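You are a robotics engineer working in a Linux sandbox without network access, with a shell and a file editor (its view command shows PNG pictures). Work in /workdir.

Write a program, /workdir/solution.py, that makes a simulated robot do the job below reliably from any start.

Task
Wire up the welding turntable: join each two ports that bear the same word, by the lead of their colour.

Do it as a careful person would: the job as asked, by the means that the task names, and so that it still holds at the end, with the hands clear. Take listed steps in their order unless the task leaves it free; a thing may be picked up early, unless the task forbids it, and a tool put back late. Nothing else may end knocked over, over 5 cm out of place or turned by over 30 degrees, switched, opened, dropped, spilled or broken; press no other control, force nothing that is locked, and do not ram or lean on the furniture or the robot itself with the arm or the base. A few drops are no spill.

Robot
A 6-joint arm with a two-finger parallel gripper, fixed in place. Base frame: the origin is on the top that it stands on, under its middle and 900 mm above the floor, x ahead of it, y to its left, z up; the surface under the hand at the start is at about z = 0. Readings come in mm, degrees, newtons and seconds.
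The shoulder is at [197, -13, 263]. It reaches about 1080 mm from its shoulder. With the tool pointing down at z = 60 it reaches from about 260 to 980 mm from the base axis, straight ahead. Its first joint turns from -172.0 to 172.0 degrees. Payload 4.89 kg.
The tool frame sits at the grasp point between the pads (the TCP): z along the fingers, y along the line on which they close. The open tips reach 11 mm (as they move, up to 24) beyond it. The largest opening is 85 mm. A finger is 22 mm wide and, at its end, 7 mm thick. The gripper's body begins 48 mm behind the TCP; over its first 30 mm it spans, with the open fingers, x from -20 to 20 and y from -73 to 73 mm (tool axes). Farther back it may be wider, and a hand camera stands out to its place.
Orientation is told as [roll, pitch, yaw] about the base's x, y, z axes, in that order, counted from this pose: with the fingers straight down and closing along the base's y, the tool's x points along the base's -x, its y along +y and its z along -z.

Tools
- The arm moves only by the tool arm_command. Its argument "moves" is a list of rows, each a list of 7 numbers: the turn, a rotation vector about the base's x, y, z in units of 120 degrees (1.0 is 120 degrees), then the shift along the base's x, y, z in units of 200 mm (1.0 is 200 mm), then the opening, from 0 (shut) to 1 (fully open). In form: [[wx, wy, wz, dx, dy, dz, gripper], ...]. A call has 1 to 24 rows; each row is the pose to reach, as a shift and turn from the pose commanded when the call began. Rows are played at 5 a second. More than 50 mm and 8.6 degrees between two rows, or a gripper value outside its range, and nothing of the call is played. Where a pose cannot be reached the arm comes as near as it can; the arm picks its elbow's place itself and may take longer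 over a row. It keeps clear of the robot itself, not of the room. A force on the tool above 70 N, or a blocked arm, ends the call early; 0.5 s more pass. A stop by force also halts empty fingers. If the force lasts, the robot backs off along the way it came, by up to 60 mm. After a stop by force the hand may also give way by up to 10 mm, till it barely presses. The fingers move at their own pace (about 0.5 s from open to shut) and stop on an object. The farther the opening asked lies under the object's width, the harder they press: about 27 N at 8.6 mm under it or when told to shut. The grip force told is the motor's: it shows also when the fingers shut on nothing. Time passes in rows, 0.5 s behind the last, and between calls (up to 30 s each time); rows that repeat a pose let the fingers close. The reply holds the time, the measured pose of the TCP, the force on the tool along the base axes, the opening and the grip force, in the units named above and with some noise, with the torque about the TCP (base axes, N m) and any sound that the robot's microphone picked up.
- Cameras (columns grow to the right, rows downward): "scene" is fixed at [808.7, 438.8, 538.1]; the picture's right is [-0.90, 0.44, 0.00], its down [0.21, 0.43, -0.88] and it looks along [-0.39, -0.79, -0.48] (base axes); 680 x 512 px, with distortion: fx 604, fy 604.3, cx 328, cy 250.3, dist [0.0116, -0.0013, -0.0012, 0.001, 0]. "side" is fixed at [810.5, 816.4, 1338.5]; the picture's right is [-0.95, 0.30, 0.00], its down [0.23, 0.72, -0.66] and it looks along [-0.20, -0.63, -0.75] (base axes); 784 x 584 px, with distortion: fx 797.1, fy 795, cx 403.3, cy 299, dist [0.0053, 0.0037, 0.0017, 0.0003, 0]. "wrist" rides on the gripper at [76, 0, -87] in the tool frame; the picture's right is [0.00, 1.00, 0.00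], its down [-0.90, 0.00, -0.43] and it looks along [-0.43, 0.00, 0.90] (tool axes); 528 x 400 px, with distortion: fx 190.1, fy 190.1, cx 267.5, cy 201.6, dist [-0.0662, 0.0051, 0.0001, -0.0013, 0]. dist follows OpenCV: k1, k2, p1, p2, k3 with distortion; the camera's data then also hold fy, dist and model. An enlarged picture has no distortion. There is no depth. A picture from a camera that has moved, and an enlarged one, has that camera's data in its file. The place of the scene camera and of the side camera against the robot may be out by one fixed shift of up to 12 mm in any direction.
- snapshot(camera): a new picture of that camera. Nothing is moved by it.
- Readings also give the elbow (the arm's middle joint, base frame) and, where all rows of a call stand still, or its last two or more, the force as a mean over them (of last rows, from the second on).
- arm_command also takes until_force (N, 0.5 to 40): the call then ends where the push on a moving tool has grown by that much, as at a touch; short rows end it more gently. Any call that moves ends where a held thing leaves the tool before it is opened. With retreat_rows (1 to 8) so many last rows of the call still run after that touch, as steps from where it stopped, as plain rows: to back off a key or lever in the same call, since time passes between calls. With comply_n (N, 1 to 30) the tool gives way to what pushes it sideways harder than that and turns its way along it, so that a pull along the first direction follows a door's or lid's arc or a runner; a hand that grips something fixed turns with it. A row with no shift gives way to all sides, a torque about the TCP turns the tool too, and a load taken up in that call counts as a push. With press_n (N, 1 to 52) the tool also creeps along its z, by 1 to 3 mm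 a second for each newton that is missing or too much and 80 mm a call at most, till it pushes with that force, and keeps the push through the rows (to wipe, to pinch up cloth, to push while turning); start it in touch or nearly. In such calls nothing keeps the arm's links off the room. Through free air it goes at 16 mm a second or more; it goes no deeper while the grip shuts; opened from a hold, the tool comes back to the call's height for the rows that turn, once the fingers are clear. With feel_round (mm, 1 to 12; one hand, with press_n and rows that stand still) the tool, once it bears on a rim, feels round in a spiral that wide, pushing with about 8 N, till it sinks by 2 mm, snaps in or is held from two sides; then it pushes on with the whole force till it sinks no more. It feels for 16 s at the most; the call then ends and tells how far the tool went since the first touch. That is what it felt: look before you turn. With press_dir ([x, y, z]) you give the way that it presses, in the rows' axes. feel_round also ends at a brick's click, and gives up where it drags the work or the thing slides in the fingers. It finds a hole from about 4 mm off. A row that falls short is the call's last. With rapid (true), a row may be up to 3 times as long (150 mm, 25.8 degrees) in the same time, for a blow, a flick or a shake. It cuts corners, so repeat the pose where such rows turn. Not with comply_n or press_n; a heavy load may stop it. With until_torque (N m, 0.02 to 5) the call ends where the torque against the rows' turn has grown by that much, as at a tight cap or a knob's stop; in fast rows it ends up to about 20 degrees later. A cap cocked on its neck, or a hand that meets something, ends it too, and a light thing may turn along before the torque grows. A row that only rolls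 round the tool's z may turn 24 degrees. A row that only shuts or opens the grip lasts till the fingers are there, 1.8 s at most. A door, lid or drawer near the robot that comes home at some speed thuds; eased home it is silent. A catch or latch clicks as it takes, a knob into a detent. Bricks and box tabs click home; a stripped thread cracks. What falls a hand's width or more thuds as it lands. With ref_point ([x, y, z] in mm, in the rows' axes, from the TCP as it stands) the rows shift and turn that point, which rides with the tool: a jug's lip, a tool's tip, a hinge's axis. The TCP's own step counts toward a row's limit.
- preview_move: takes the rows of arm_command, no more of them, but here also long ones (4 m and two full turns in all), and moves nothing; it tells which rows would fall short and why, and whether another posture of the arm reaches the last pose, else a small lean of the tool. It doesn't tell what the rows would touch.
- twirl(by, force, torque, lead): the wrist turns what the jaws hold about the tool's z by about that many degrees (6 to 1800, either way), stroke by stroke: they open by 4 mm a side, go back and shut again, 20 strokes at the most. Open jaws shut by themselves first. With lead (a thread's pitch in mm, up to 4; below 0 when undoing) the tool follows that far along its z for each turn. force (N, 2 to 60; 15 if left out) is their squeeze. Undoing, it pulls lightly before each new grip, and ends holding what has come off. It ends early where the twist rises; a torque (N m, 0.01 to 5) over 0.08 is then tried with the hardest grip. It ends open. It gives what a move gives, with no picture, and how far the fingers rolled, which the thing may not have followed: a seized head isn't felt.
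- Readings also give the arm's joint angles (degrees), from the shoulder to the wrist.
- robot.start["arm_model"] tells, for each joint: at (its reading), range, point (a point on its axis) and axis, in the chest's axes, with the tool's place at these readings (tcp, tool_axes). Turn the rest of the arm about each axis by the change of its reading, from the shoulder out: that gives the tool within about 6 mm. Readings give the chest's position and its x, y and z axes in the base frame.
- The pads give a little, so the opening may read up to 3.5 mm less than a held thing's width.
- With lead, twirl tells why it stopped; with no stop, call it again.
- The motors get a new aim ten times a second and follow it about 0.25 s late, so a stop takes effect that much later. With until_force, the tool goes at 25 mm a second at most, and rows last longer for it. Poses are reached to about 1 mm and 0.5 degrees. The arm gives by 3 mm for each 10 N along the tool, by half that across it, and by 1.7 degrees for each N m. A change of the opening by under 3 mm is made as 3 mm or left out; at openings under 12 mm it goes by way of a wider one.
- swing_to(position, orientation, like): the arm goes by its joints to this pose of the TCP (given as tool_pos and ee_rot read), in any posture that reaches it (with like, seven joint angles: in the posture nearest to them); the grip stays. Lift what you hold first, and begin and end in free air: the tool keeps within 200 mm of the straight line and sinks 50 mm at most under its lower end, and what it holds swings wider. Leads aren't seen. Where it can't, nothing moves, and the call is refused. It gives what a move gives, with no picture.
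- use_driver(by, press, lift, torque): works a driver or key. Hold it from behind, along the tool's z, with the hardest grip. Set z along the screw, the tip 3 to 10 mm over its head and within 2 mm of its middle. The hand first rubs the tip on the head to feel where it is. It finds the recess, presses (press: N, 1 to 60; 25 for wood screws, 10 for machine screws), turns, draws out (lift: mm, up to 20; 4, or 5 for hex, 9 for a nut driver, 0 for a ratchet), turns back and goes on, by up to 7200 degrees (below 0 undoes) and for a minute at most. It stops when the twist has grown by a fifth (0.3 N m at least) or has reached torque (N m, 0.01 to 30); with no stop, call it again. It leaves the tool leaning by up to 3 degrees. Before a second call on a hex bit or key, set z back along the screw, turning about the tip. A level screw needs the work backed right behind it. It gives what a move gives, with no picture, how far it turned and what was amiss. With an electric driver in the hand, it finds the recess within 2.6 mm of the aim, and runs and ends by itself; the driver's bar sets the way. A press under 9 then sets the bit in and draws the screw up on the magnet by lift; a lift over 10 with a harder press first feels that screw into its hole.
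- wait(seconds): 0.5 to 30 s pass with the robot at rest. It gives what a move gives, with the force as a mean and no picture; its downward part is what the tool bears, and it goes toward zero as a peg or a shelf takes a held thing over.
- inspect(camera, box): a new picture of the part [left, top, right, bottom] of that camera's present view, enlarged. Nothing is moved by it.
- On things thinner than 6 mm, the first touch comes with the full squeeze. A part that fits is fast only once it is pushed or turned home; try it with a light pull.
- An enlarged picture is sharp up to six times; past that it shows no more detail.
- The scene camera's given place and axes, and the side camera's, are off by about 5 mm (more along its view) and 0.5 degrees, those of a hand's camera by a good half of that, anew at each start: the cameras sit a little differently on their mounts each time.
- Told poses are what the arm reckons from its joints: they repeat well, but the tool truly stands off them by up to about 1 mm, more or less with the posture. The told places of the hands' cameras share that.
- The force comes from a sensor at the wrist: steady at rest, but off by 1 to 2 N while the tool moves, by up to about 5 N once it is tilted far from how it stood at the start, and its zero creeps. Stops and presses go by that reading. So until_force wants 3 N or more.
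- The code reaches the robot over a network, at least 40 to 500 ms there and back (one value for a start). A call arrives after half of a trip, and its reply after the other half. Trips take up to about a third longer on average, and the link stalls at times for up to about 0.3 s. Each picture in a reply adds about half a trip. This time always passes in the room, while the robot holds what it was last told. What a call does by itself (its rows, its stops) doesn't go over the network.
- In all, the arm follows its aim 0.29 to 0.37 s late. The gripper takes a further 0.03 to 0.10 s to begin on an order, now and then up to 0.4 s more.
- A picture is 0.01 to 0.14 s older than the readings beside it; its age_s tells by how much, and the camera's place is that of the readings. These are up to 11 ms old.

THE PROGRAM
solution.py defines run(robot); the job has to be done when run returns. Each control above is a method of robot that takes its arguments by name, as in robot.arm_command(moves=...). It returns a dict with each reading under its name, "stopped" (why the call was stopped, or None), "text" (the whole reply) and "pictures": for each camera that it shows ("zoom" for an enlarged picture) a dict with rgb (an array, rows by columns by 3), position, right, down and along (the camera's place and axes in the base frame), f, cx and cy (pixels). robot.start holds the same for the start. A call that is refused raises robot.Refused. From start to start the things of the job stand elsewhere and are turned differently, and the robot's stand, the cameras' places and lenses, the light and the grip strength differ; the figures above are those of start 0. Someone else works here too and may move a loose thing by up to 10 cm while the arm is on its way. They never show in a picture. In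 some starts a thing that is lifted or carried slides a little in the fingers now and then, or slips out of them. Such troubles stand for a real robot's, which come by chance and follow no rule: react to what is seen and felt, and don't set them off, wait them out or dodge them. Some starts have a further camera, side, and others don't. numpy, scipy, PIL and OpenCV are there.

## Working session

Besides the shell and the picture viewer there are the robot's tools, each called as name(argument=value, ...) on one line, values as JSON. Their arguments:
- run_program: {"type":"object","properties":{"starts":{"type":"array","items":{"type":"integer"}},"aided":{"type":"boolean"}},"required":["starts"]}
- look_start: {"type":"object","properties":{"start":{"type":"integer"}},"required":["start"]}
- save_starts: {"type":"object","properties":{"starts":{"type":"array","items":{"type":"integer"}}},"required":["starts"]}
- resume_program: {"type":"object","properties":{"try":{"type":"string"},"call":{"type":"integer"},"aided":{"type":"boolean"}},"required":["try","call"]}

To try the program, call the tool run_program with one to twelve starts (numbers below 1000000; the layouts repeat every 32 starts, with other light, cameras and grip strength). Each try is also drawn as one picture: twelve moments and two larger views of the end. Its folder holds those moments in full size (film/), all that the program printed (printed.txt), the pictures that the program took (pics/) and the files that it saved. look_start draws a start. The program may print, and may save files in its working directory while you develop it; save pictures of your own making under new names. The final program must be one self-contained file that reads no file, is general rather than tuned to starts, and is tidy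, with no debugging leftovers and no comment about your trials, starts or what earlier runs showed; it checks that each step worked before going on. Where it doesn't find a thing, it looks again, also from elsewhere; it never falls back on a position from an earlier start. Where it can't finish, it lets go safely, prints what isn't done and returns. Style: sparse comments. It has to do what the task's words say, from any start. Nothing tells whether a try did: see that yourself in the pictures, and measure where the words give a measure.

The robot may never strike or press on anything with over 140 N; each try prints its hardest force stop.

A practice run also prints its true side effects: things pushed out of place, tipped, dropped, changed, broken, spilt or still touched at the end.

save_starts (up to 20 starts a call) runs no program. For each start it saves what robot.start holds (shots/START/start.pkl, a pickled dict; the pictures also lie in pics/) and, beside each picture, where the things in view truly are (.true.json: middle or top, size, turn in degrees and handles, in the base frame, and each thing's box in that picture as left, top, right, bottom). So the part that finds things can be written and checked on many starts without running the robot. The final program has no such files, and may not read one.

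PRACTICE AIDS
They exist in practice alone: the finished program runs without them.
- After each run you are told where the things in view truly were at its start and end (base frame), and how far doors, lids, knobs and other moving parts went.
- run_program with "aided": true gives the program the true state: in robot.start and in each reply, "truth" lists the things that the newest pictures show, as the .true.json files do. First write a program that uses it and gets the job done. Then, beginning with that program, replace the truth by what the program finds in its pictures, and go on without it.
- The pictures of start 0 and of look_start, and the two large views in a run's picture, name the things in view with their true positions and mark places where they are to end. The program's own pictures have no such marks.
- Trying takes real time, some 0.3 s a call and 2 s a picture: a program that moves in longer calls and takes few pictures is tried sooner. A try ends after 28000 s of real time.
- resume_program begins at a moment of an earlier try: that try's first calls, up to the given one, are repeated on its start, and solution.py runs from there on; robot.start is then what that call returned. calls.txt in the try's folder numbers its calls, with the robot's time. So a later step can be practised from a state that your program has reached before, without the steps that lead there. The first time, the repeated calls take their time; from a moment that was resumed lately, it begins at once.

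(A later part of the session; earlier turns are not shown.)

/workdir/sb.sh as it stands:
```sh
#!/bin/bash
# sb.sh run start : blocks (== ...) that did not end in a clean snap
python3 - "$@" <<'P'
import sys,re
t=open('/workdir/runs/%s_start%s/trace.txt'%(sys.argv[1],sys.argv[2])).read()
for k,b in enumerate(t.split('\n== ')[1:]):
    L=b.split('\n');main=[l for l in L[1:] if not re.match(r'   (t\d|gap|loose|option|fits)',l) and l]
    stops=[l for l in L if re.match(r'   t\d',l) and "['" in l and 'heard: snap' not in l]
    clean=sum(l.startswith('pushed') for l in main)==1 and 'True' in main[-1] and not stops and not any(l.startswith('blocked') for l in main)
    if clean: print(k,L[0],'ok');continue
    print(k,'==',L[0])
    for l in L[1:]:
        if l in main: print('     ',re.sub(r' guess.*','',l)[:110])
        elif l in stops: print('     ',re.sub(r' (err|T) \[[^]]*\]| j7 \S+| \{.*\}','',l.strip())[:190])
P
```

```bash
cd /workdir && ./sb.sh 013 19 | grep -v " ok$"; grep -n -B9 -A7 "stopped" runs/013_start19/trace.txt | grep -v "gap\|loose\|option" | cut -c1-260 | head -40;  ./sb.sh 013 27
```

```text
1 == roll [ 21.4 141.    7.4] [  0.   0. 112.] 0 10
      t144 [ 23.2 127.   32.4] az0 [ 0. 10.] F [0.5 0.  0.6] w 0.0 ['stopped in row 5: the force on the tool changed by as much as was asked; the commanded pose now lies on the ro']
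      t146 [ 59.  126.9  35.5] az0 [-0. 10.] F [ 0.4  0.2 -0.2] w 0.0  ['stops so far: 1, the hardest at 70 N', 'stopped in row 6: the force on the tool passed its limit at 70 N (the readings are 
      t148 [ 38.4 126.8  79.2] az0 [ 0. 10.] F [ 0.3  0.4 -0.4] w 0.0  ['stops so far: 1, the hardest at 70 N']
      t150 [ 38.4 126.8 175. ] az0 [ 0. 10.] F [ 0.2  0.4 -0.3] w 0.0  ['stops so far: 1, the hardest at 70 N']
      t154 [148.7 177.4 253.8] az144 [-0.  2.] F [-0.2  0.1  0.4] w 0.0  ['stops so far: 1, the hardest at 70 N']
      t156 [176.3 190.  273.5] az-180 [0. 0.] F [-0.3  0.2  0.2] w 0.0  ['stops so far: 1, the hardest at 70 N']
      t159 [176.3   0.  273.5] az-180 [0. 0.] F [-0.5  0.3  0.1] w 0.0  ['stops so far: 1, the hardest at 70 N']
      t161 [ 176.3 -230.   273.5] az-180 [0. 0.] F [-0.1  0.3  0.2] w 0.0  ['stops so far: 1, the hardest at 70 N']
2 == roll [ 23.5 138.    7.4] [  0.   0. 120.] 0 10
      t173 [ 57.   54.  194.7] az36 [-0.  8.] F [0.4 0.  0. ] w 0.0  ['stops so far: 1, the hardest at 70 N']
      t175 [ 27.2 125.  175. ] az0 [ 0. 10.] F [0.5 0.2 0.1] w 0.0  ['stops so far: 1, the hardest at 70 N']
      t181 [ 27.2 125.   46.4] az0 [ 0. 10.] F [0.3 0.2 0.3] w 0.0 ['stops so far: 1, the hardest at 70 N']
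      t182 [ 27.2 125.   32.4] az0 [ 0. 10.] F [ 0.6 -0.1  1. ] w 0.0 ['stops so far: 1, the hardest at 70 N', 'stopped in row 5: the force on the tool changed by as much as was asked; the command
      t183 [ 27.1 124.9  38.7] az-0 [-0. 10.] F [0.2 1.1 3.5] w 0.0  ['stops so far: 1, the hardest at 70 N']
      t186 [ 63.1 124.9  35.5] az-0 [-0. 10.] F [-0.8  2.2  6.6] w 0.0  ['stops so far: 1, the hardest at 70 N']
      t188 [ 63.1 124.9  75.5] az-0 [-0. 10.] F [ 0.3  0.4 -0.3] w 0.0  ['stops so far: 1, the hardest at 70 N']
      t189 [ 63.1 124.9 175. ] az-0 [-0. 10.] F [ 0.6 -0.1 -0.3] w 0.0  ['stops so far: 1, the hardest at 70 N']
      t194 [153.7 177.  253.8] az144 [-0.  2.] F [-0.2  0.1  0.5] w 0.0  ['stops so far: 1, the hardest at 70 N']
      t196 [176.3 190.  273.5] az-180 [0. 0.] F [-0.2 -0.4  0.3] w 0.0  ['stops so far: 1, the hardest at 70 N']
      t198 [176.3   0.  273.5] az-180 [0. 0.] F [0.2 0.4 0.2] w 0.0  ['stops so far: 1, the hardest at 70 N']
      t201 [ 176.3 -230.   273.5] az-180 [0. 0.] F [0.3 0.4 0.6] w 0.0  ['stops so far: 1, the hardest at 70 N']
3 == tug yellow 1 [58.4 89.7 26.5] [-172.    0.  120.] 1.1
      t210 [ 58.4  89.7 175. ] az120 [8. 0.] F [-0.1 -0.3  0.6] w 16.9  ['stops so far: 1, the hardest at 70 N']
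      t215 [58.4 89.7 86.5] az120 [8. 0.] F [-0.2  0.2  0.2] w 16.9 ['stops so far: 1, the hardest at 70 N']
      t218 [58.4 89.7 26.5] az120 [8. 0.] F [0.6 0.4 0.9] w 16.9 ['stops so far: 1, the hardest at 70 N']
      t220 [58.4 89.6 26.6] az120 [8. 0.] F [0.7 0.6 1.3] w 7.9  ['stops so far: 1, the hardest at 70 N']
      t221 [58.3 89.6 38.6] az120 [8. 0.] F [-0.2  0.1 -0.5] w 7.9 ['stops so far: 1, the hardest at 70 N']
      put down [150.   67.9  19.5] [ 0.  0. 90.]
      t228 [153.3  21.7  38.6] az90 [8. 0.] F [0.3 0.8 0.1] w 7.6 ['stops so far: 1, the hardest at 70 N']
      t229 [153.4  21.8  26.8] az90 [8. 0.] F [0.3 0.4 1.6] w 7.6 ['stops so far: 1, the hardest at 70 N']
      t231 [153.4  21.8  26.8] az90 [8. 0.] F [0.5 0.6 0.3] w 26.3  ['stops so far: 1, the hardest at 70 N']
      t232 [153.5  21.9  66.8] az90 [8. 0.] F [0.1 0.3 0. ] w 26.3  ['stops so far: 1, the hardest at 70 N']
      t234 [153.5  21.9 175. ] az90 [8. 0.] F [-0.   0.4  0. ] w 26.3  ['stops so far: 1, the hardest at 70 N']
      t238 [176.3 190.  273.5] az-180 [0. 0.] F [-0.1 -0.1  0.2] w 25.9  ['stops so far: 1, the hardest at 70 N']
      t240 [176.3   0.  273.5] az-180 [0. 0.] F [-0.   0.5  0.8] w 25.9  ['stops so far: 1, the hardest at 70 N']
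      t242 [ 176.3 -230.   273.5] az-180 [0. 0.] F [0.2 0.5 0.1] w 25.9  ['stops so far: 1, the hardest at 70 N']
4 == take yellow 1
      t253 [171.4  62.2 175. ] az112 [-0. -8.] F [ 0.2 -0.2  0.3] w 29.2  ['stops so far: 1, the hardest at 70 N']
      t257 [171.4  62.2 101.1] az112 [-0. -8.] F [-0.   0.4  0.4] w 29.2 ['stops so far: 1, the hardest at 70 N']
      lying [163.4  81.5   6.7] [  0.1   2.  112.8] 0.94
      grasp [-23.1   0.   19.4] [179.9 -21.    0. ] 29 True 0.2 0
      t259 [172.1  60.9 102.1] az113 [  0. -19.] F [ 0.3  0.3 -0.5] w 29.2 ['stops so far: 1, the hardest at 70 N']
      t263 [172.1  60.9  27.1] az113 [  0. -19.] F [ 0.5  0.1 -0.4] w 29.2 ['stops so far: 1, the hardest at 70 N']
      t265 [172.   61.   27.1] az113 [  0. -19.] F [ 0.2  0.2 -0.1] w 14.8  ['stops so far: 1, the hardest at 70 N']
      t268 [171.9  61.1  98.2] az113 [  0. -19.] F [ 0.3  0.  -1.1] w 14.8 ['stops so far: 1, the hardest at 70 N']
      held [-0.3  0.1 -0. ] [-0.1 -0.5  0.1] 0.9
      t275 [ 90.2 -21.6  97.6] az180 [ -0. -20.] F [ 0.9  0.8 -0.7] w 14.8 ['stops so far: 1, the hardest at 70 N']
      t277 [ 78.2 -21.6  59.6] az180 [ -0. -20.] F [ 1.   0.4 -0.4] w 14.8 ['stops so far: 1, the hardest at 70 N']
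      held [ 0.  -0.1  0. ] [ 0.1  0.2 -0.4] 0.96
      t280 [ 55.2 -21.6  59.6] az-180 [ -0. -21.] F [ 1.3  0.6 -0.9] w 14.8 ['stops so far: 1, the hardest at 70 N']
      t281 [ 48.8 -21.7  59.5] az-180 [ -0. -21.] F [ 1.3  1.5 -0.5] w 14.8  ['stops so far: 1, the hardest at 70 N']
      t283 [ 42.5 -21.6  59.6] az-180 [ -0. -21.] F [3.5 2.6 0. ] w 14.8  ['stops so far: 1, the hardest at 70 N']
      t284 [ 36.8 -21.4  59.7] az-180 [ -0. -21.] F [ 4.2  0.5 -0.5] w 14.8  ['stops so far: 1, the hardest at 70 N']
      t286 [ 30.8 -21.4  59.7] az-180 [ -0. -21.] F [11.1  1.3  0.1] w 14.8  ['stops so far: 1, the hardest at 70 N']
      t287 [ 27.3 -21.3  59.8] az-180 [ -0. -21.] F [10.1  0.8 -1.3] w 14.8  ['stops so far: 1, the hardest at 70 N']
      t289 [ 23.6 -21.3  59.8] az-180 [ -0. -21.] F [10.3  0.9 -1.1] w 14.8  ['stops so far: 1, the hardest at 70 N']
      t291 [ 17.7 -21.2  59.7] az-180 [ -0. -21.] F [18.1  0.1 -2.2] w 14.8  ['stops so far: 1, the hardest at 70 N']
      t292 [ 22.6 -21.2  59.7] az-180 [ -0. -21.] F [ 2.2  0.9 -1.5] w 14.8  ['stops so far: 1, the hardest at 70 N']
      pushed yellow True -0.0
      t294 [ 22.6 -21.2  59.7] az-180 [ -0. -21.] F [ 0.9  0.4 -0.3] w 25.9  ['stops so far: 1, the hardest at 70 N']
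      t296 [ 22.6 -21.3  99.6] az-180 [ -0. -21.] F [ 0.9  0.5 -0.5] w 25.9  ['stops so far: 1, the hardest at 70 N']
      t297 [ 22.6 -21.3 175. ] az-180 [ -0. -21.] F [ 0.7  0.6 -0.8] w 25.9  ['stops so far: 1, the hardest at 70 N']
      t300 [ 176.3 -230.   273.5] az-180 [0. 0.] F [-0.1  0.5  0.8] w 25.9  ['stops so far: 1, the hardest at 70 N']
      t302 [176.3   0.  273.5] az-180 [0. 0.] F [ 0.1 -0.4  0.1] w 25.9  ['stops so far: 1, the hardest at 70 N']
      t304 [176.3 190.  273.5] az-180 [0. 0.] F [-0.3 -0.3  0.3] w 25.9  ['stops so far: 1, the hardest at 70 N']
5 == take red 0
      t315 [ 126.9 -302.8  175. ] az100 [-0.  8.] F [-0.2  0.3  0.9] w 28.8  ['stops so far: 1, the hardest at 70 N']
      t319 [ 126.9 -302.8  101.1] az100 [-0.  8.] F [-0.2  0.2  0.8] w 28.8 ['stops so far: 1, the hardest at 70 N']
      lying [ 131.5 -323.     6.8] [  0.1   0.2 -81. ] 0.9
      grasp [-21.3   0.   18.7] [-179.9    8.  -180. ] 29 True 0.0 0
      t321 [ 128.1 -301.9  101.1] az99 [0. 8.] F [-0.2 -0.1  0.8] w 28.8 ['stops so far: 1, the hardest at 70 N']
      t325 [ 128.1 -301.9   26.1] az99 [0. 8.] F [-0.2  0.4  0.6] w 28.8 ['stops so far: 1, the hardest at 70 N']
      t327 [ 128.1 -301.8   26.2] az99 [0. 8.] F [-0.1  0.4  1.1] w 14.8  ['stops so far: 1, the hardest at 70 N']
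      t331 [ 128.2 -301.8   96.7] az99 [0. 8.] F [0.1 0.2 0.2] w 14.8 ['stops so far: 1, the hardest at 70 N']
      held [-0.1 -0.1 -0.6] [ 0.2 -0.1 -0.1] 0.73
      t336 [  68.7 -229.8   97.3] az0 [-0.  8.] F [ 0.4  0.2 -0.3] w 14.8 ['stops so far: 1, the hardest at 70 N']
      t338 [  56.7 -229.8   59.3] az0 [-0.  8.] F [0.5 0.  0. ] w 14.8 ['stops so far: 1, the hardest at 70 N']
      held [ 0.1  0.1 -0.1] [ 0.1 -0.1  0.3] 0.76
      t341 [  33.8 -229.8   59.4] az-0 [0. 8.] F [ 0.3  0.1 -0.3] w 14.8 ['stops so far: 1, the hardest at 70 N']
      t343 [  27.3 -229.8   59.6] az-0 [0. 8.] F [4.6 0.  0.3] w 14.8  ['stops so far: 1, the hardest at 70 N']
      t344 [  22.4 -229.8   59.6] az-0 [0. 8.] F [11.2  0.1 -0.1] w 14.8  ['stops so far: 1, the hardest at 70 N']
      t345 [  19.9 -229.8   59.6] az-0 [0. 8.] F [14.4 -1.4 -0.2] w 14.8  ['stops so far: 1, the hardest at 70 N']
      t348 [  16.7 -230.    59.6] az-0 [0. 8.] F [11.9  0.9  0.3] w 14.8  ['stops so far: 1, the hardest at 70 N']
      t349 [  21.1 -230.    59.6] az-0 [0. 8.] F [ 0.9 -0.2  0. ] w 14.8  ['stops so far: 1, the hardest at 70 N']
      pushed red True 0.4
      t350 [  21.1 -230.    59.6] az-0 [0. 8.] F [ 0.9  0.5 -0.2] w 25.9  ['stops so far: 1, the hardest at 70 N']
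      t352 [  21.2 -229.9   99.5] az-0 [0. 8.] F [0.7 0.1 0.2] w 25.9  ['stops so far: 1, the hardest at 70 N']
      t353 [  21.2 -229.9  175. ] az-0 [0. 8.] F [ 0.6  0.3 -0.5] w 25.9  ['stops so far: 1, the hardest at 70 N']
      t358 [ 145.3 -230.   253.8] az144 [0. 2.] F [-0.4 -0.2  0.2] w 25.9  ['stops so far: 1, the hardest at 70 N']
      t360 [ 176.3 -230.   273.5] az-180 [0. 0.] F [-0.   0.3  0.4] w 25.9  ['stops so far: 1, the hardest at 70 N']
      t363 [176.3   0.  273.5] az-180 [0. 0.] F [-0.1 -0.1  0.1] w 25.9  ['stops so far: 1, the hardest at 70 N']
      t365 [176.3 190.  273.5] az-180 [0. 0.] F [ 0.1 -0.2  0.5] w 25.9  ['stops so far: 1, the hardest at 70 N']
6 == take red 1
      t374 [ 92.3  59.7 175. ] az84 [-0. -8.] F [-0.4 -0.  -0.1] w 22.7  ['stops so far: 1, the hardest at 70 N']
      t378 [ 92.3  59.7 100.8] az84 [-0. -8.] F [-0.1  0.3  0.7] w 22.7 ['stops so far: 1, the hardest at 70 N']
      lying [93.8 79.7  7. ] [ 0.3 -0.1 86.1] 0.95
      grasp [-21.3  -2.4  20.1] [-173.2   -7.9   -0.9] 20 True 1.5 0
      t381 [ 94.8  58.2 102.5] az86 [ 7. -8.] F [ 0.5  0.3 -0.2] w 20.2 ['stops so far: 1, the hardest at 70 N']
      t385 [94.8 58.2 27.5] az86 [ 7. -8.] F [0.4 0.4 0.3] w 20.2 ['stops so far: 1, the hardest at 70 N']
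      t386 [94.8 58.2 27.5] az86 [ 7. -8.] F [0.5 0.2 0.5] w 15.1  ['stops so far: 1, the hardest at 70 N']
      t390 [94.7 58.1 98.1] az86 [ 7. -8.] F [ 0.2  0.  -0.9] w 15.1 ['stops so far: 1, the hardest at 70 N']
      held [ 0.3 -0.  -0.5] [-6.7  0.2 -0.4] 0.94
      t397 [ 69.2 -69.6  98.7] az-180 [-0. -8.] F [0.5 0.6 0.2] w 15.1 ['stops so far: 1, the hardest at 70 N']
      t400 [ 57.2 -69.6  60.7] az-180 [-0. -8.] F [0.3 0.9 0.6] w 15.1 ['stops so far: 1, the hardest at 70 N']
      held [-0.  -0.1 -0.1] [-6.2  0.2 -0.2] 0.91
      t402 [ 34.2 -69.5  60.8] az-179 [-0. -8.] F [ 1.4  0.6 -0.2] w 15.1 ['stops so far: 1, the hardest at 70 N']
      t404 [ 27.7 -69.5  60.8] az-179 [-0. -8.] F [5.7 1.2 0.2] w 15.1  ['stops so far: 1, the hardest at 70 N']
      t405 [ 23.2 -69.5  60.8] az-179 [-0. -8.] F [12.   1.4  0.3] w 15.1  ['stops so far: 1, the hardest at 70 N']
      t408 [ 18.2 -69.5  60.8] az-179 [-0. -8.] F [12.3  1.3 -0.2] w 15.1  ['stops so far: 1, the hardest at 70 N']
      t409 [ 21.8 -69.5  60.8] az-179 [-0. -8.] F [ 4.   0.6 -0.4] w 15.1  ['stops so far: 1, the hardest at 70 N']
      pushed red True 1.5
      t410 [ 21.8 -69.5  60.8] az-179 [-0. -8.] F [ 0.4  0.6 -0.2] w 25.9  ['stops so far: 1, the hardest at 70 N']
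      t412 [ 21.9 -69.5 101. ] az-179 [-0. -8.] F [0.6 0.3 0. ] w 25.9  ['stops so far: 1, the hardest at 70 N']
      t413 [ 21.9 -69.5 175. ] az-179 [-0. -8.] F [0.5 0.5 0.2] w 25.9  ['stops so far: 1, the hardest at 70 N']
      t416 [ 176.3 -230.   273.5] az-180 [0. 0.] F [-0.2  0.3  0.1] w 25.9  ['stops so far: 1, the hardest at 70 N']
      t418 [176.3   0.  273.5] az-180 [0. 0.] F [ 0.  -0.1  0.5] w 25.9  ['stops so far: 1, the hardest at 70 N']
      t420 [176.3 190.  273.5] az-180 [0. 0.] F [-0.3  0.1  0.3] w 25.9  ['stops so far: 1, the hardest at 70 N']
7 == take green 1
      t430 [108.8 250.7 175. ] az88 [ 0. -8.] F [0.3 0.2 0.1] w 29.2  ['stops so far: 1, the hardest at 70 N']
      t434 [108.8 250.7 101.1] az88 [ 0. -8.] F [ 0.1 -0.2  0.6] w 29.2 ['stops so far: 1, the hardest at 70 N']
      lying [108.2 270.9   6.6] [-0.2  0.  91.1] 0.91
      grasp [-21.3  -0.1  18.7] [-179.8   -8.    -0. ] 29 True 0.0 0
      t436 [108.6 249.6 101.1] az91 [ 0. -8.] F [0.1 0.4 0.3] w 29.2 ['stops so far: 1, the hardest at 70 N']
      t440 [108.6 249.6  26.1] az91 [ 0. -8.] F [ 0.  -0.1  0.4] w 29.2 ['stops so far: 1, the hardest at 70 N']
      t442 [108.6 249.7  26.1] az91 [ 0. -8.] F [0.1 0.1 0.3] w 14.8  ['stops so far: 1, the hardest at 70 N']
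      t446 [108.6 249.8  96.7] az91 [ 0. -8.] F [-0.1 -0.6 -0.6] w 14.8 ['stops so far: 1, the hardest at 70 N']
      held [-0.4  0.1  0.1] [ 2.9 -0.3  0.1] 0.94
      t449 [ 88.4 236.4  96.7] az180 [-0. -8.] F [ 0.7  0.4 -0.2] w 14.8 ['stops so far: 1, the hardest at 70 N']
      t452 [ 76.4 236.4  58.7] az180 [-0. -8.] F [0.6 0.3 0. ] w 14.8 ['stops so far: 1, the hardest at 70 N']
      held [ 0.  -0.2  0. ] [ 2.8 -0.1 -0.5] 0.94
      t454 [ 53.4 236.4  58.7] az-180 [-0. -8.] F [0.7 0.2 0.2] w 14.8 ['stops so far: 1, the hardest at 70 N']
      t456 [ 46.9 236.4  58.6] az-180 [-0. -8.] F [ 0.7  0.5 -0.5] w 14.8  ['stops so far: 1, the hardest at 70 N']
      t458 [ 40.8 236.5  58.5] az-180 [-0. -8.] F [2.6 0.  0.1] w 14.8  ['stops so far: 1, the hardest at 70 N']
      t459 [ 34.2 236.5  58.5] az-180 [-0. -8.] F [ 3.4  0.7 -0.3] w 14.8  ['stops so far: 1, the hardest at 70 N']
      t461 [ 27.9 236.5  58.4] az-180 [-0. -8.] F [14.9  0.8  0.5] w 14.8  ['stops so far: 1, the hardest at 70 N']
      t462 [ 24.8 236.6  58.4] az-180 [-0. -8.] F [ 9.5  1.2 -0.6] w 14.8  ['stops so far: 1, the hardest at 70 N']
      t464 [ 20.6 236.7  58.4] az-180 [-0. -8.] F [ 9.6  0.3 -0.2] w 14.8  ['stops so far: 1, the hardest at 70 N']
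      t466 [ 15.9 236.6  58.1] az-180 [-0. -8.] F [21.4  0.7 -1.1] w 14.8  ['stops so far: 1, the hardest at 70 N']
      t467 [ 20.8 236.6  58.1] az-180 [-0. -8.] F [1.  0.6 0.2] w 14.8  ['stops so far: 1, the hardest at 70 N']
      pushed green True 0.1
      t469 [ 20.8 236.6  58.1] az-180 [-0. -8.] F [0.4 0.3 0.4] w 25.9  ['stops so far: 1, the hardest at 70 N']
      t470 [ 20.9 236.5  98.2] az-180 [-0. -8.] F [-0.1  0.6 -0.4] w 25.9  ['stops so far: 1, the hardest at 70 N']
      t472 [ 20.9 236.5 175. ] az-180 [-0. -8.] F [0.2 0.3 0. ] w 25.9  ['stops so far: 1, the hardest at 70 N']
      t474 [176.3 190.  273.5] az-180 [0. 0.] F [-0.5  0.5  0.5] w 25.9  ['stops so far: 1, the hardest at 70 N']
      t476 [176.3   0.  273.5] az-180 [0. 0.] F [-0.7  0.6  0.6] w 25.9  ['stops so far: 1, the hardest at 70 N']
      t479 [ 176.3 -230.   273.5] az-180 [0. 0.] F [-0.   0.4  0.3] w 25.9  ['stops so far: 1, the hardest at 70 N']
8 == take green 0
      t488 [162.8 -26.7 175. ] az92 [0. 8.] F [-0.4 -0.2  1. ] w 28.8  ['stops so far: 1, the hardest at 70 N']
      t492 [162.8 -26.7 101.1] az92 [0. 8.] F [-0.2  0.3  0.7] w 28.8 ['stops so far: 1, the hardest at 70 N']
      lying [161.4 -48.7   6.3] [  0.5  -0.4 -93.6] 0.83
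      grasp [-21.3   0.2  18.8] [-179.5    8.  -179.9] 29 True 0.0 0
      t494 [162.8 -27.3 101.1] az86 [0. 8.] F [-0.2  0.5  1. ] w 28.8 ['stops so far: 1, the hardest at 70 N']
      t498 [162.8 -27.3  26.1] az86 [0. 8.] F [-0.1  0.5  1.1] w 28.8 ['stops so far: 1, the hardest at 70 N']
      t500 [162.7 -27.3  26.1] az86 [0. 8.] F [-0.   0.4  0.9] w 14.8  ['stops so far: 1, the hardest at 70 N']
      t504 [162.7 -27.3  96.6] az86 [0. 8.] F [-0.1  0.1  0.2] w 14.8 ['stops so far: 1, the hardest at 70 N']
      held [-1.  -0.1 -0.3] [-1.6  0.5 -0.2] 0.75
      t509 [88.1 26.3 96.9] az0 [0. 9.] F [0.3 0.6 0.1] w 14.8 ['stops so far: 1, the hardest at 70 N']
      t512 [76.1 26.3 59. ] az0 [0. 9.] F [0.8 0.6 0.3] w 14.8 ['stops so far: 1, the hardest at 70 N']
      held [-0.1  0.1  0.7] [ 0.1 -4.2  0.3] 0.77
      t514 [51.5 26.3 59.7] az-0 [0. 4.] F [-0.   0.3  0.3] w 14.8 ['stops so far: 1, the hardest at 70 N']
      t516 [45.  26.3 59.8] az-0 [0. 4.] F [ 3.8 -0.1 -2.6] w 14.8  ['stops so far: 1, the hardest at 70 N']
      t517 [40.  26.3 59.4] az-0 [0. 4.] F [ 1.9  0.9 -5. ] w 14.8  ['stops so far: 1, the hardest at 70 N']
      t519 [33.6 26.3 58.8] az-0 [0. 4.] F [ 3.3 -0.3 -3.8] w 14.8  ['stops so far: 1, the hardest at 70 N']
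      t520 [28.1 26.3 58.3] az-0 [0. 4.] F [11.4  1.4 -0.5] w 14.8  ['stops so far: 1, the hardest at 70 N']
      t522 [25.  26.4 58.2] az-0 [0. 4.] F [15.2  1.7 -0.2] w 14.8  ['stops so far: 1, the hardest at 70 N']
      t523 [22.8 26.6 58.1] az-0 [0. 4.] F [12.   1.5 -0.7] w 14.8  ['stops so far: 1, the hardest at 70 N']
      t524 [19.5 26.7 58. ] az-0 [0. 4.] F [12.1  0.9 -0.6] w 14.8  ['stops so far: 1, the hardest at 70 N']
      t525 [17.1 26.8 57.9] az-0 [0. 4.] F [13.   0.   1.7] w 14.8  ['stops so far: 1, the hardest at 70 N']
      t528 [13.6 26.6 57.9] az-0 [0. 4.] F [18.   1.   1.7] w 14.8  ['stops so far: 1, the hardest at 70 N']
      t529 [18.6 26.6 57.9] az-0 [0. 4.] F [0.5 1.6 2.3] w 14.8  ['stops so far: 1, the hardest at 70 N']
      pushed green True -0.5
      t530 [18.6 26.6 57.9] az-0 [0. 4.] F [0.3 0.8 0.2] w 25.9  ['stops so far: 1, the hardest at 70 N']
      t532 [18.7 26.5 98. ] az-0 [0. 4.] F [0.1 0.6 0.3] w 25.9  ['stops so far: 1, the hardest at 70 N']
      t534 [ 18.7  26.5 175. ] az-0 [0. 4.] F [0.1 0.3 0.4] w 25.9  ['stops so far: 1, the hardest at 70 N']
      t538 [150.  162.8 257.1] az150 [0. 1.] F [-0.5  0.1  0.5] w 25.9  ['stops so far: 1, the hardest at 70 N']
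      t540 [176.3 190.  273.5] az-180 [0. 0.] F [-0.4  0.3  0.2] w 25.9  ['stops so far: 1, the hardest at 70 N']
      t542 [176.3   0.  273.5] az-180 [0. 0.] F [-0.3  0.6  0.4] w 25.9  ['stops so far: 1, the hardest at 70 N']
      t545 [ 176.3 -230.   273.5] az-180 [0. 0.] F [-0.5  0.4  0.6] w 25.9  ['stops so far: 1, the hardest at 70 N']
9 == take blue 1
      t551 [199.8 224.7 175. ] az88 [ 0. -8.] F [-0.2  0.1  0.5] w 28.8  ['stops so far: 1, the hardest at 70 N']
      t555 [199.8 224.7 101.1] az88 [ 0. -8.] F [-0.3  0.3  0. ] w 28.8 ['stops so far: 1, the hardest at 70 N']
      lying [198.  245.1   6.8] [-0.   0.1 92. ] 0.9
      grasp [-21.3  -0.   18.7] [-180.   -8.   -0.] 29 True 0.0 0
      t557 [198.8 223.8 101.1] az92 [ 0. -8.] F [ 0.4  0.5 -0.1] w 28.8 ['stops so far: 1, the hardest at 70 N']
      t561 [198.8 223.8  26.1] az92 [ 0. -8.] F [-0.1  0.3  0.8] w 28.8 ['stops so far: 1, the hardest at 70 N']
      t563 [198.8 223.8  26.1] az92 [ 0. -8.] F [0.2 0.3 1.3] w 14.8  ['stops so far: 1, the hardest at 70 N']
      t566 [198.9 223.7  96.7] az92 [-0. -8.] F [-0.1  0.4 -0.3] w 14.8 ['stops so far: 1, the hardest at 70 N']
      held [ 0.5  0.1 -0.4] [ 0.2  0.  -0.1] 0.91
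      t573 [ 89.3 156.4  97.1] az-180 [-0. -8.] F [0.6 0.6 0.1] w 14.8 ['stops so far: 1, the hardest at 70 N']
      t576 [ 77.3 156.4  59.1] az-180 [-0. -8.] F [0.3 0.9 0.6] w 14.8 ['stops so far: 1, the hardest at 70 N']
      held [-0.  -0.1 -0.1] [ 0.2 -0.  -0.4] 0.91
      t578 [ 54.3 156.4  59.2] az-180 [ 0. -8.] F [0.5 0.6 0.1] w 14.8 ['stops so far: 1, the hardest at 70 N']
      t580 [ 47.7 156.5  59.3] az-180 [ 0. -8.] F [ 0.5  1.6 -1.1] w 14.8  ['stops so far: 1, the hardest at 70 N']
      t581 [ 41.6 156.6  59.1] az-180 [ 0. -8.] F [2.4 1.3 0. ] w 14.8  ['stops so far: 1, the hardest at 70 N']
      t583 [ 35.6 156.7  59.1] az-180 [ 0. -8.] F [3.3 1.6 0.5] w 14.8  ['stops so far: 1, the hardest at 70 N']
      t584 [ 30.1 156.8  59.2] az-180 [ 0. -8.] F [11.   0.6  0. ] w 14.8  ['stops so far: 1, the hardest at 70 N']
      t586 [ 26.3 156.8  59.2] az-180 [ 0. -8.] F [ 8.6  1.  -0.1] w 14.8  ['stops so far: 1, the hardest at 70 N']
      t587 [ 21.8 156.8  59.1] az-180 [ 0. -8.] F [ 9.5  0.2 -0.1] w 14.8  ['stops so far: 1, the hardest at 70 N']
      t590 [ 17.  156.7  59.1] az-180 [ 0. -8.] F [20.9 -0.2 -0.1] w 14.8  ['stops so far: 1, the hardest at 70 N']
      t591 [ 21.9 156.7  59.1] az-180 [ 0. -8.] F [ 1.3  0.7 -0.7] w 14.8  ['stops so far: 1, the hardest at 70 N']
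      pushed blue True 0.2
      t592 [ 21.9 156.7  59.1] az-180 [ 0. -8.] F [0.3 0.8 0.4] w 25.9  ['stops so far: 1, the hardest at 70 N']
      t594 [ 22.  156.7  99.1] az-180 [ 0. -8.] F [0.5 0.9 0.2] w 25.9  ['stops so far: 1, the hardest at 70 N']
      t595 [ 22.  156.7 175. ] az-180 [ 0. -8.] F [0.1 0.8 0.3] w 25.9  ['stops so far: 1, the hardest at 70 N']
      t597 [176.3 190.  273.5] az-180 [0. 0.] F [-0.3 -0.   0.6] w 25.9  ['stops so far: 1, the hardest at 70 N']
      t600 [176.3   0.  273.5] az-180 [0. 0.] F [-0.3  1.   0.5] w 25.9  ['stops so far: 1, the hardest at 70 N']
      t602 [ 176.3 -230.   273.5] az-180 [0. 0.] F [-0.4  0.6  0.7] w 25.9  ['stops so far: 1, the hardest at 70 N']
10 == take blue 0
      t608 [209.5 -91.9 175. ] az104 [0. 8.] F [-0.2  0.4  1.1] w 28.8  ['stops so far: 1, the hardest at 70 N']
      t612 [209.5 -91.9 101.1] az104 [0. 8.] F [-0.   0.5  1.2] w 28.8 ['stops so far: 1, the hardest at 70 N']
      lying [ 215.2 -111.6    6.8] [  0.   -0.  -76.7] 0.85
      grasp [-21.3   0.   18.7] [-180.    8. -180.] 29 True 0.0 0
      t613 [210.3 -90.8 101.1] az103 [-0.  8.] F [-0.5  0.4  1.1] w 28.8 ['stops so far: 1, the hardest at 70 N']
      t617 [210.3 -90.8  26.1] az103 [-0.  8.] F [-0.1  0.7  1.2] w 28.8 ['stops so far: 1, the hardest at 70 N']
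      t619 [210.3 -90.7  26.1] az103 [-0.  8.] F [0.2 0.9 1.5] w 14.8  ['stops so far: 1, the hardest at 70 N']
      t623 [210.3 -90.7  96.7] az103 [-0.  8.] F [-0.   0.4  0.6] w 14.8 ['stops so far: 1, the hardest at 70 N']
      held [-0.3 -0.1 -0.1] [0.1 0.4 0. ] 0.73
      t632 [88.6 74.2 96.6] az-0 [-0.  8.] F [0.2 0.2 0.1] w 14.8 ['stops so far: 1, the hardest at 70 N']
      t635 [76.6 74.2 58.6] az-0 [-0.  8.] F [0.7 0.2 0.3] w 14.8 ['stops so far: 1, the hardest at 70 N']
      held [ 0.4  0.1 -0.3] [ 0.2 -0.2  0.3] 0.77
      t638 [54.  74.2 59. ] az-0 [0. 8.] F [ 0.7  0.7 -0.2] w 14.8 ['stops so far: 1, the hardest at 70 N']
      t639 [47.5 74.1 59. ] az-0 [0. 8.] F [1.  1.1 0.3] w 14.8  ['stops so far: 1, the hardest at 70 N']
      t641 [41.5 74.2 59. ] az-0 [0. 8.] F [ 2.   0.2 -0.6] w 14.8  ['stops so far: 1, the hardest at 70 N']
      t642 [35.3 74.1 59. ] az-0 [0. 8.] F [4.2 1.6 0. ] w 14.8  ['stops so far: 1, the hardest at 70 N']
      t644 [29.8 74.2 59. ] az-0 [0. 8.] F [11.6  1.2 -0.4] w 14.8  ['stops so far: 1, the hardest at 70 N']
      t645 [25.9 74.3 59. ] az-0 [0. 8.] F [ 9.7  1.1 -0.9] w 14.8  ['stops so far: 1, the hardest at 70 N']
      t646 [21.6 74.3 58.9] az-0 [0. 8.] F [6.7 0.7 0. ] w 14.8  ['stops so far: 1, the hardest at 70 N']
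      t649 [15.  74.4 58.9] az-0 [0. 8.] F [19.8  0.5 -0.9] w 14.8  ['stops so far: 1, the hardest at 70 N']
      t650 [20.  74.4 58.9] az-0 [0. 8.] F [ 4.3  1.4 -1. ] w 14.8  ['stops so far: 1, the hardest at 70 N']
      pushed blue True -1.5
      t652 [20.  74.4 58.9] az-0 [0. 8.] F [0.4 0.7 0.2] w 25.9  ['stops so far: 1, the hardest at 70 N']
      t653 [19.9 74.2 98.9] az-0 [0. 8.] F [0.2 0.6 0.6] w 25.9  ['stops so far: 1, the hardest at 70 N']
      t655 [ 19.9  74.2 175. ] az-0 [0. 8.] F [0.4 1.1 0.1] w 25.9  ['stops so far: 1, the hardest at 70 N']
      t660 [145.  166.9 253.8] az144 [0. 2.] F [-0.2  0.8  0.7] w 25.9  ['stops so far: 1, the hardest at 70 N']
      t662 [176.3 190.  273.5] az-180 [0. 0.] F [-0.   1.   0.7] w 25.9  ['stops so far: 1, the hardest at 70 N']
      t664 [176.3   0.  273.5] az-180 [0. 0.] F [-0.1  1.1  0.5] w 25.9  ['stops so far: 1, the hardest at 70 N']
      t666 [ 176.3 -230.   273.5] az-180 [0. 0.] F [0.1 0.6 0.8] w 25.9  ['stops so far: 1, the hardest at 70 N']
      t669 [ 176.2 -230.   273.6] az-180 [0. 0.] F [-0.   0.5  0.9] w 25.9  ['stops so far: 1, the hardest at 70 N']
93-== roll [ 21.4 141.    7.4] [  0.   0. 112.] 0 10
94-   t134 [ 53.8 139.6 194.7] az36 [-0.  8.] err [-0.5  0.  -0.1] F [-0.1  0.2  0.1] T [-0.01  0.02  0.01] w 0.0 j7 67  
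95-   t136 [ 23.2 127.  175. ] az0 [ 0. 10.] err [ 0.1 -0.3 -0.2] F [ 0.5 -0.2  0.1] T [0.03 0.1  0.  ] w 0.0 j7 100  
96-   t142 [ 23.2 127.   46.4] az0 [ 0. 10.] err [-0.3  0.3  0.3] F [0.3 0.5 0.4] T [-0.07  0.07  0.02] w 0.0 j7 100 {'until_force': 10} 
97:   t144 [ 23.2 127.   32.4] az0 [ 0. 10.] err [-0.2 -0.1  7.8] F [0.5 0.  0.6] T [-0.07  0.08  0.02] w 0.0 j7 100 {'until_force': 4} ['stopped in row 5: the force on the tool changed by as much as was asked; the commanded pose now lies on the ro']
98-   t145 [ 23.  126.9  38.7] az0 [-0. 10.] err [-0.   0.1  1.4] F [-0.   0.5  3.3] T [-0.02  0.07  0.01] w 0.0 j7 100  
99:   t146 [ 59.  126.9  35.5] az0 [-0. 10.] err [-20.6  -0.1   3.7] F [ 0.4  0.2 -0.2] T [-0.03  0.09  0.01] w 0.0 j7 102  ['stops so far: 1, the hardest at 70 N', 'stopped in row 6: the force on the tool passed its limit at 70 N (the readings are from after 
100-   t148 [ 38.4 126.8  79.2] az0 [ 0. 10.] err [-0.   0.1 -0.4] F [ 0.3  0.4 -0.4] T [-0.07  0.07  0.  ] w 0.0 j7 102  ['stops so far: 1, the hardest at 70 N']
101-   t150 [ 38.4 126.8 175. ] az0 [ 0. 10.] err [-0.1  0.1  0.4] F [ 0.2  0.4 -0.3] T [-0.07  0.08 -0.01] w 0.0 j7 102  ['stops so far: 1, the hardest at 70 N']
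102-   t154 [148.7 177.4 253.8] az144 [-0.  2.] err [-0.2  0.1 -0. ] F [-0.2  0.1  0.4] T [-0.03 -0.03 -0.01] w 0.0 j7 -30  ['stops so far: 1, the hardest at 70 N']
103-   t156 [176.3 190.  273.5] az-180 [0. 0.] err [-0.4  0.1 -0.3] F [-0.3  0.2  0.2] T [-0.06 -0.04  0.  ] w 0.0 j7 -61  ['stops so far: 1, the hardest at 70 N']
104-   t159 [176.3   0.  273.5] az-180 [0. 0.] err [-0.1 -0.7 -0.1] F [-0.5  0.3  0.1] T [-0.05 -0.05 -0.01] w 0.0 j7 -71  ['stops so far: 1, the hardest at 70 N']
105-   t161 [ 176.3 -230.   273.5] az-180 [0. 0.] err [-0.2 -0.1 -0.4] F [-0.1  0.3  0.2] T [-0.03  0.01  0.  ] w 0.0 j7 -76  ['stops so far: 1, the hardest at 70 N']
--
121-== roll [ 23.5 138.    7.4] [  0.   0. 120.] 0 10
122-   t173 [ 57.   54.  194.7] az36 [-0.  8.] err [-0.1 -0.1  0.4] F [0.4 0.  0. ] T [ 0.01  0.09 -0.01] w 0.0 j7 65  ['stops so far: 1, the hardest at 70 N']
123-   t175 [ 27.2 125.  175. ] az0 [ 0. 10.] err [ 0.  -0.2  0.8] F [0.5 0.2 0.1] T [-0.04  0.1   0.  ] w 0.0 j7 101  ['stops so far: 1, the hardest at 70 N']
124-   t181 [ 27.2 125.   46.4] az0 [ 0. 10.] err [ 0.1 -0.3 -0.2] F [0.3 0.2 0.3] T [-0.04  0.07  0.01] w 0.0 j7 101 {'until_force': 10} ['stops so far: 1, the hardest at 70 N']
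125:   t182 [ 27.2 125.   32.4] az0 [ 0. 10.] err [-0.1 -0.1  7.8] F [ 0.6 -0.1  1. ] T [-0.04  0.08  0.02] w 0.0 j7 101 {'until_force': 4} ['stops so far: 1, the hardest at 70 N', 'stopped in row 5: the force on the tool changed by as much as was asked; the c
126-   t183 [ 27.1 124.9  38.7] az-0 [-0. 10.] err [0.  0.  1.5] F [0.2 1.1 3.5] T [-0.08  0.09  0.01] w 0.0 j7 101  ['stops so far: 1, the hardest at 70 N']
127-   t186 [ 63.1 124.9  35.5] az-0 [-0. 10.] err [-0.   0.1  2. ] F [-0.8  2.2  6.6] T [-0.09  0.1   0.  ] w 0.0 j7 106  ['stops so far: 1, the hardest at 70 N']
128-   t188 [ 63.1 124.9  75.5] az-0 [-0. 10.] err [-0.   0.1 -0.1] F [ 0.3  0.4 -0.3] T [-0.07  0.09 -0.02] w 0.0 j7 106  ['stops so far: 1, the hardest at 70 N']
129-   t189 [ 63.1 124.9 175. ] az-0 [-0. 10.] err [-0.1  0.6 -0.2] F [ 0.6 -0.1 -0.3] T [-0.01  0.12 -0.03] w 0.0 j7 106  ['stops so far: 1, the hardest at 70 N']
130-   t194 [153.7 177.  253.8] az144 [-0.  2.] err [-0.5  0.2 -0. ] F [-0.2  0.1  0.5] T [-0.02 -0.03  0.  ] w 0.0 j7 -29  ['stops so far: 1, the hardest at 70 N']
131-   t196 [176.3 190.  273.5] az-180 [0. 0.] err [-0.3  0.1 -0.6] F [-0.2 -0.4  0.3] T [ 0.04 -0.01 -0.01] w 0.0 j7 -60  ['stops so far: 1, the hardest at 70 N']
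132-   t198 [176.3   0.  273.5] az-180 [0. 0.] err [ 0.2 -0.3  0.5] F [0.2 0.4 0.2] T [-0.06  0.05  0.  ] w 0.0 j7 -70  ['stops so far: 1, the hardest at 70 N']
0 take red 0 ok
1 == take red 1
      lying [25.  47.8  7.3] [  9.1  -0.1 126.7] 0.86
      grasp [-21.3  -2.7  22.7] [173.1   7.9 179. ] 20 False 8.1 0
      t134 [42.8 34.4 29.3] az-54 [-16.   8.] F [-0.4 -0.   2.1] w 19.6 ['stopped in row 3: the force on the tool changed by as much as was asked; the commanded pose now lies on the ro']
      blocked 3.7 [-0.071  0.028  0.03 ] [10.4  7.8 -0. ]
      t137 [53.2 42.2 29.3] az-54 [-16.   8.] F [-0.8 -0.5  1.7] w 19.6 ['stopped in row 2: the force on the tool changed by as much as was asked; the commanded pose now lies on the ro']
      blocked 3.1 [-0.085 -0.028  0.02 ] [10.4  7.8 -0. ]
2 == take red 1
      lying [33.6 55.   6.8] [  0.6   0.3 122.3] 0.92
      grasp [-21.3  -4.3  21.1] [168.5   7.8 178.4] 20 True 6.4 0
      t176 [48.8 39.4 28.5] az-59 [-12.   8.] F [-0.2  0.2  1.6] w 19.6 ['stopped in row 3: the force on the tool changed by as much as was asked; the commanded pose now lies on the ro']
      blocked 3.7 [ 0.021 -0.092 -0.02 ] [-10.4  -6.5   0. ]
      t179 [37.8 32.5 28.5] az-59 [-12.   8.] F [ 0.4 -0.3 -0.1] w 19.6 ['stopped in row 2: the force on the tool changed by as much as was asked; the commanded pose now lies on the ro']
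      held [-1.9 -0.2 -0.8] [-1.1  1.3 -0.4] 0.81
      held [ 0. -0. -0.] [-1.2 -0.1 -0.1] 0.79
      pushed red True -0.4
3 take yellow 1 ok
4 == tug yellow 0 [  64.4 -198.5   24.6] [180.   0.  32.] 0.1
      put down [  90.  -283.    19.5] [   0.    0. -105.]
5 == take yellow 0
      lying [  85.7 -280.9    7.3] [  26.2    0.1 -110.3] 0.79
      grasp [-23.1   8.6  17.4] [-152.2   18.8 -170.4] 23 True 2.0 0
```

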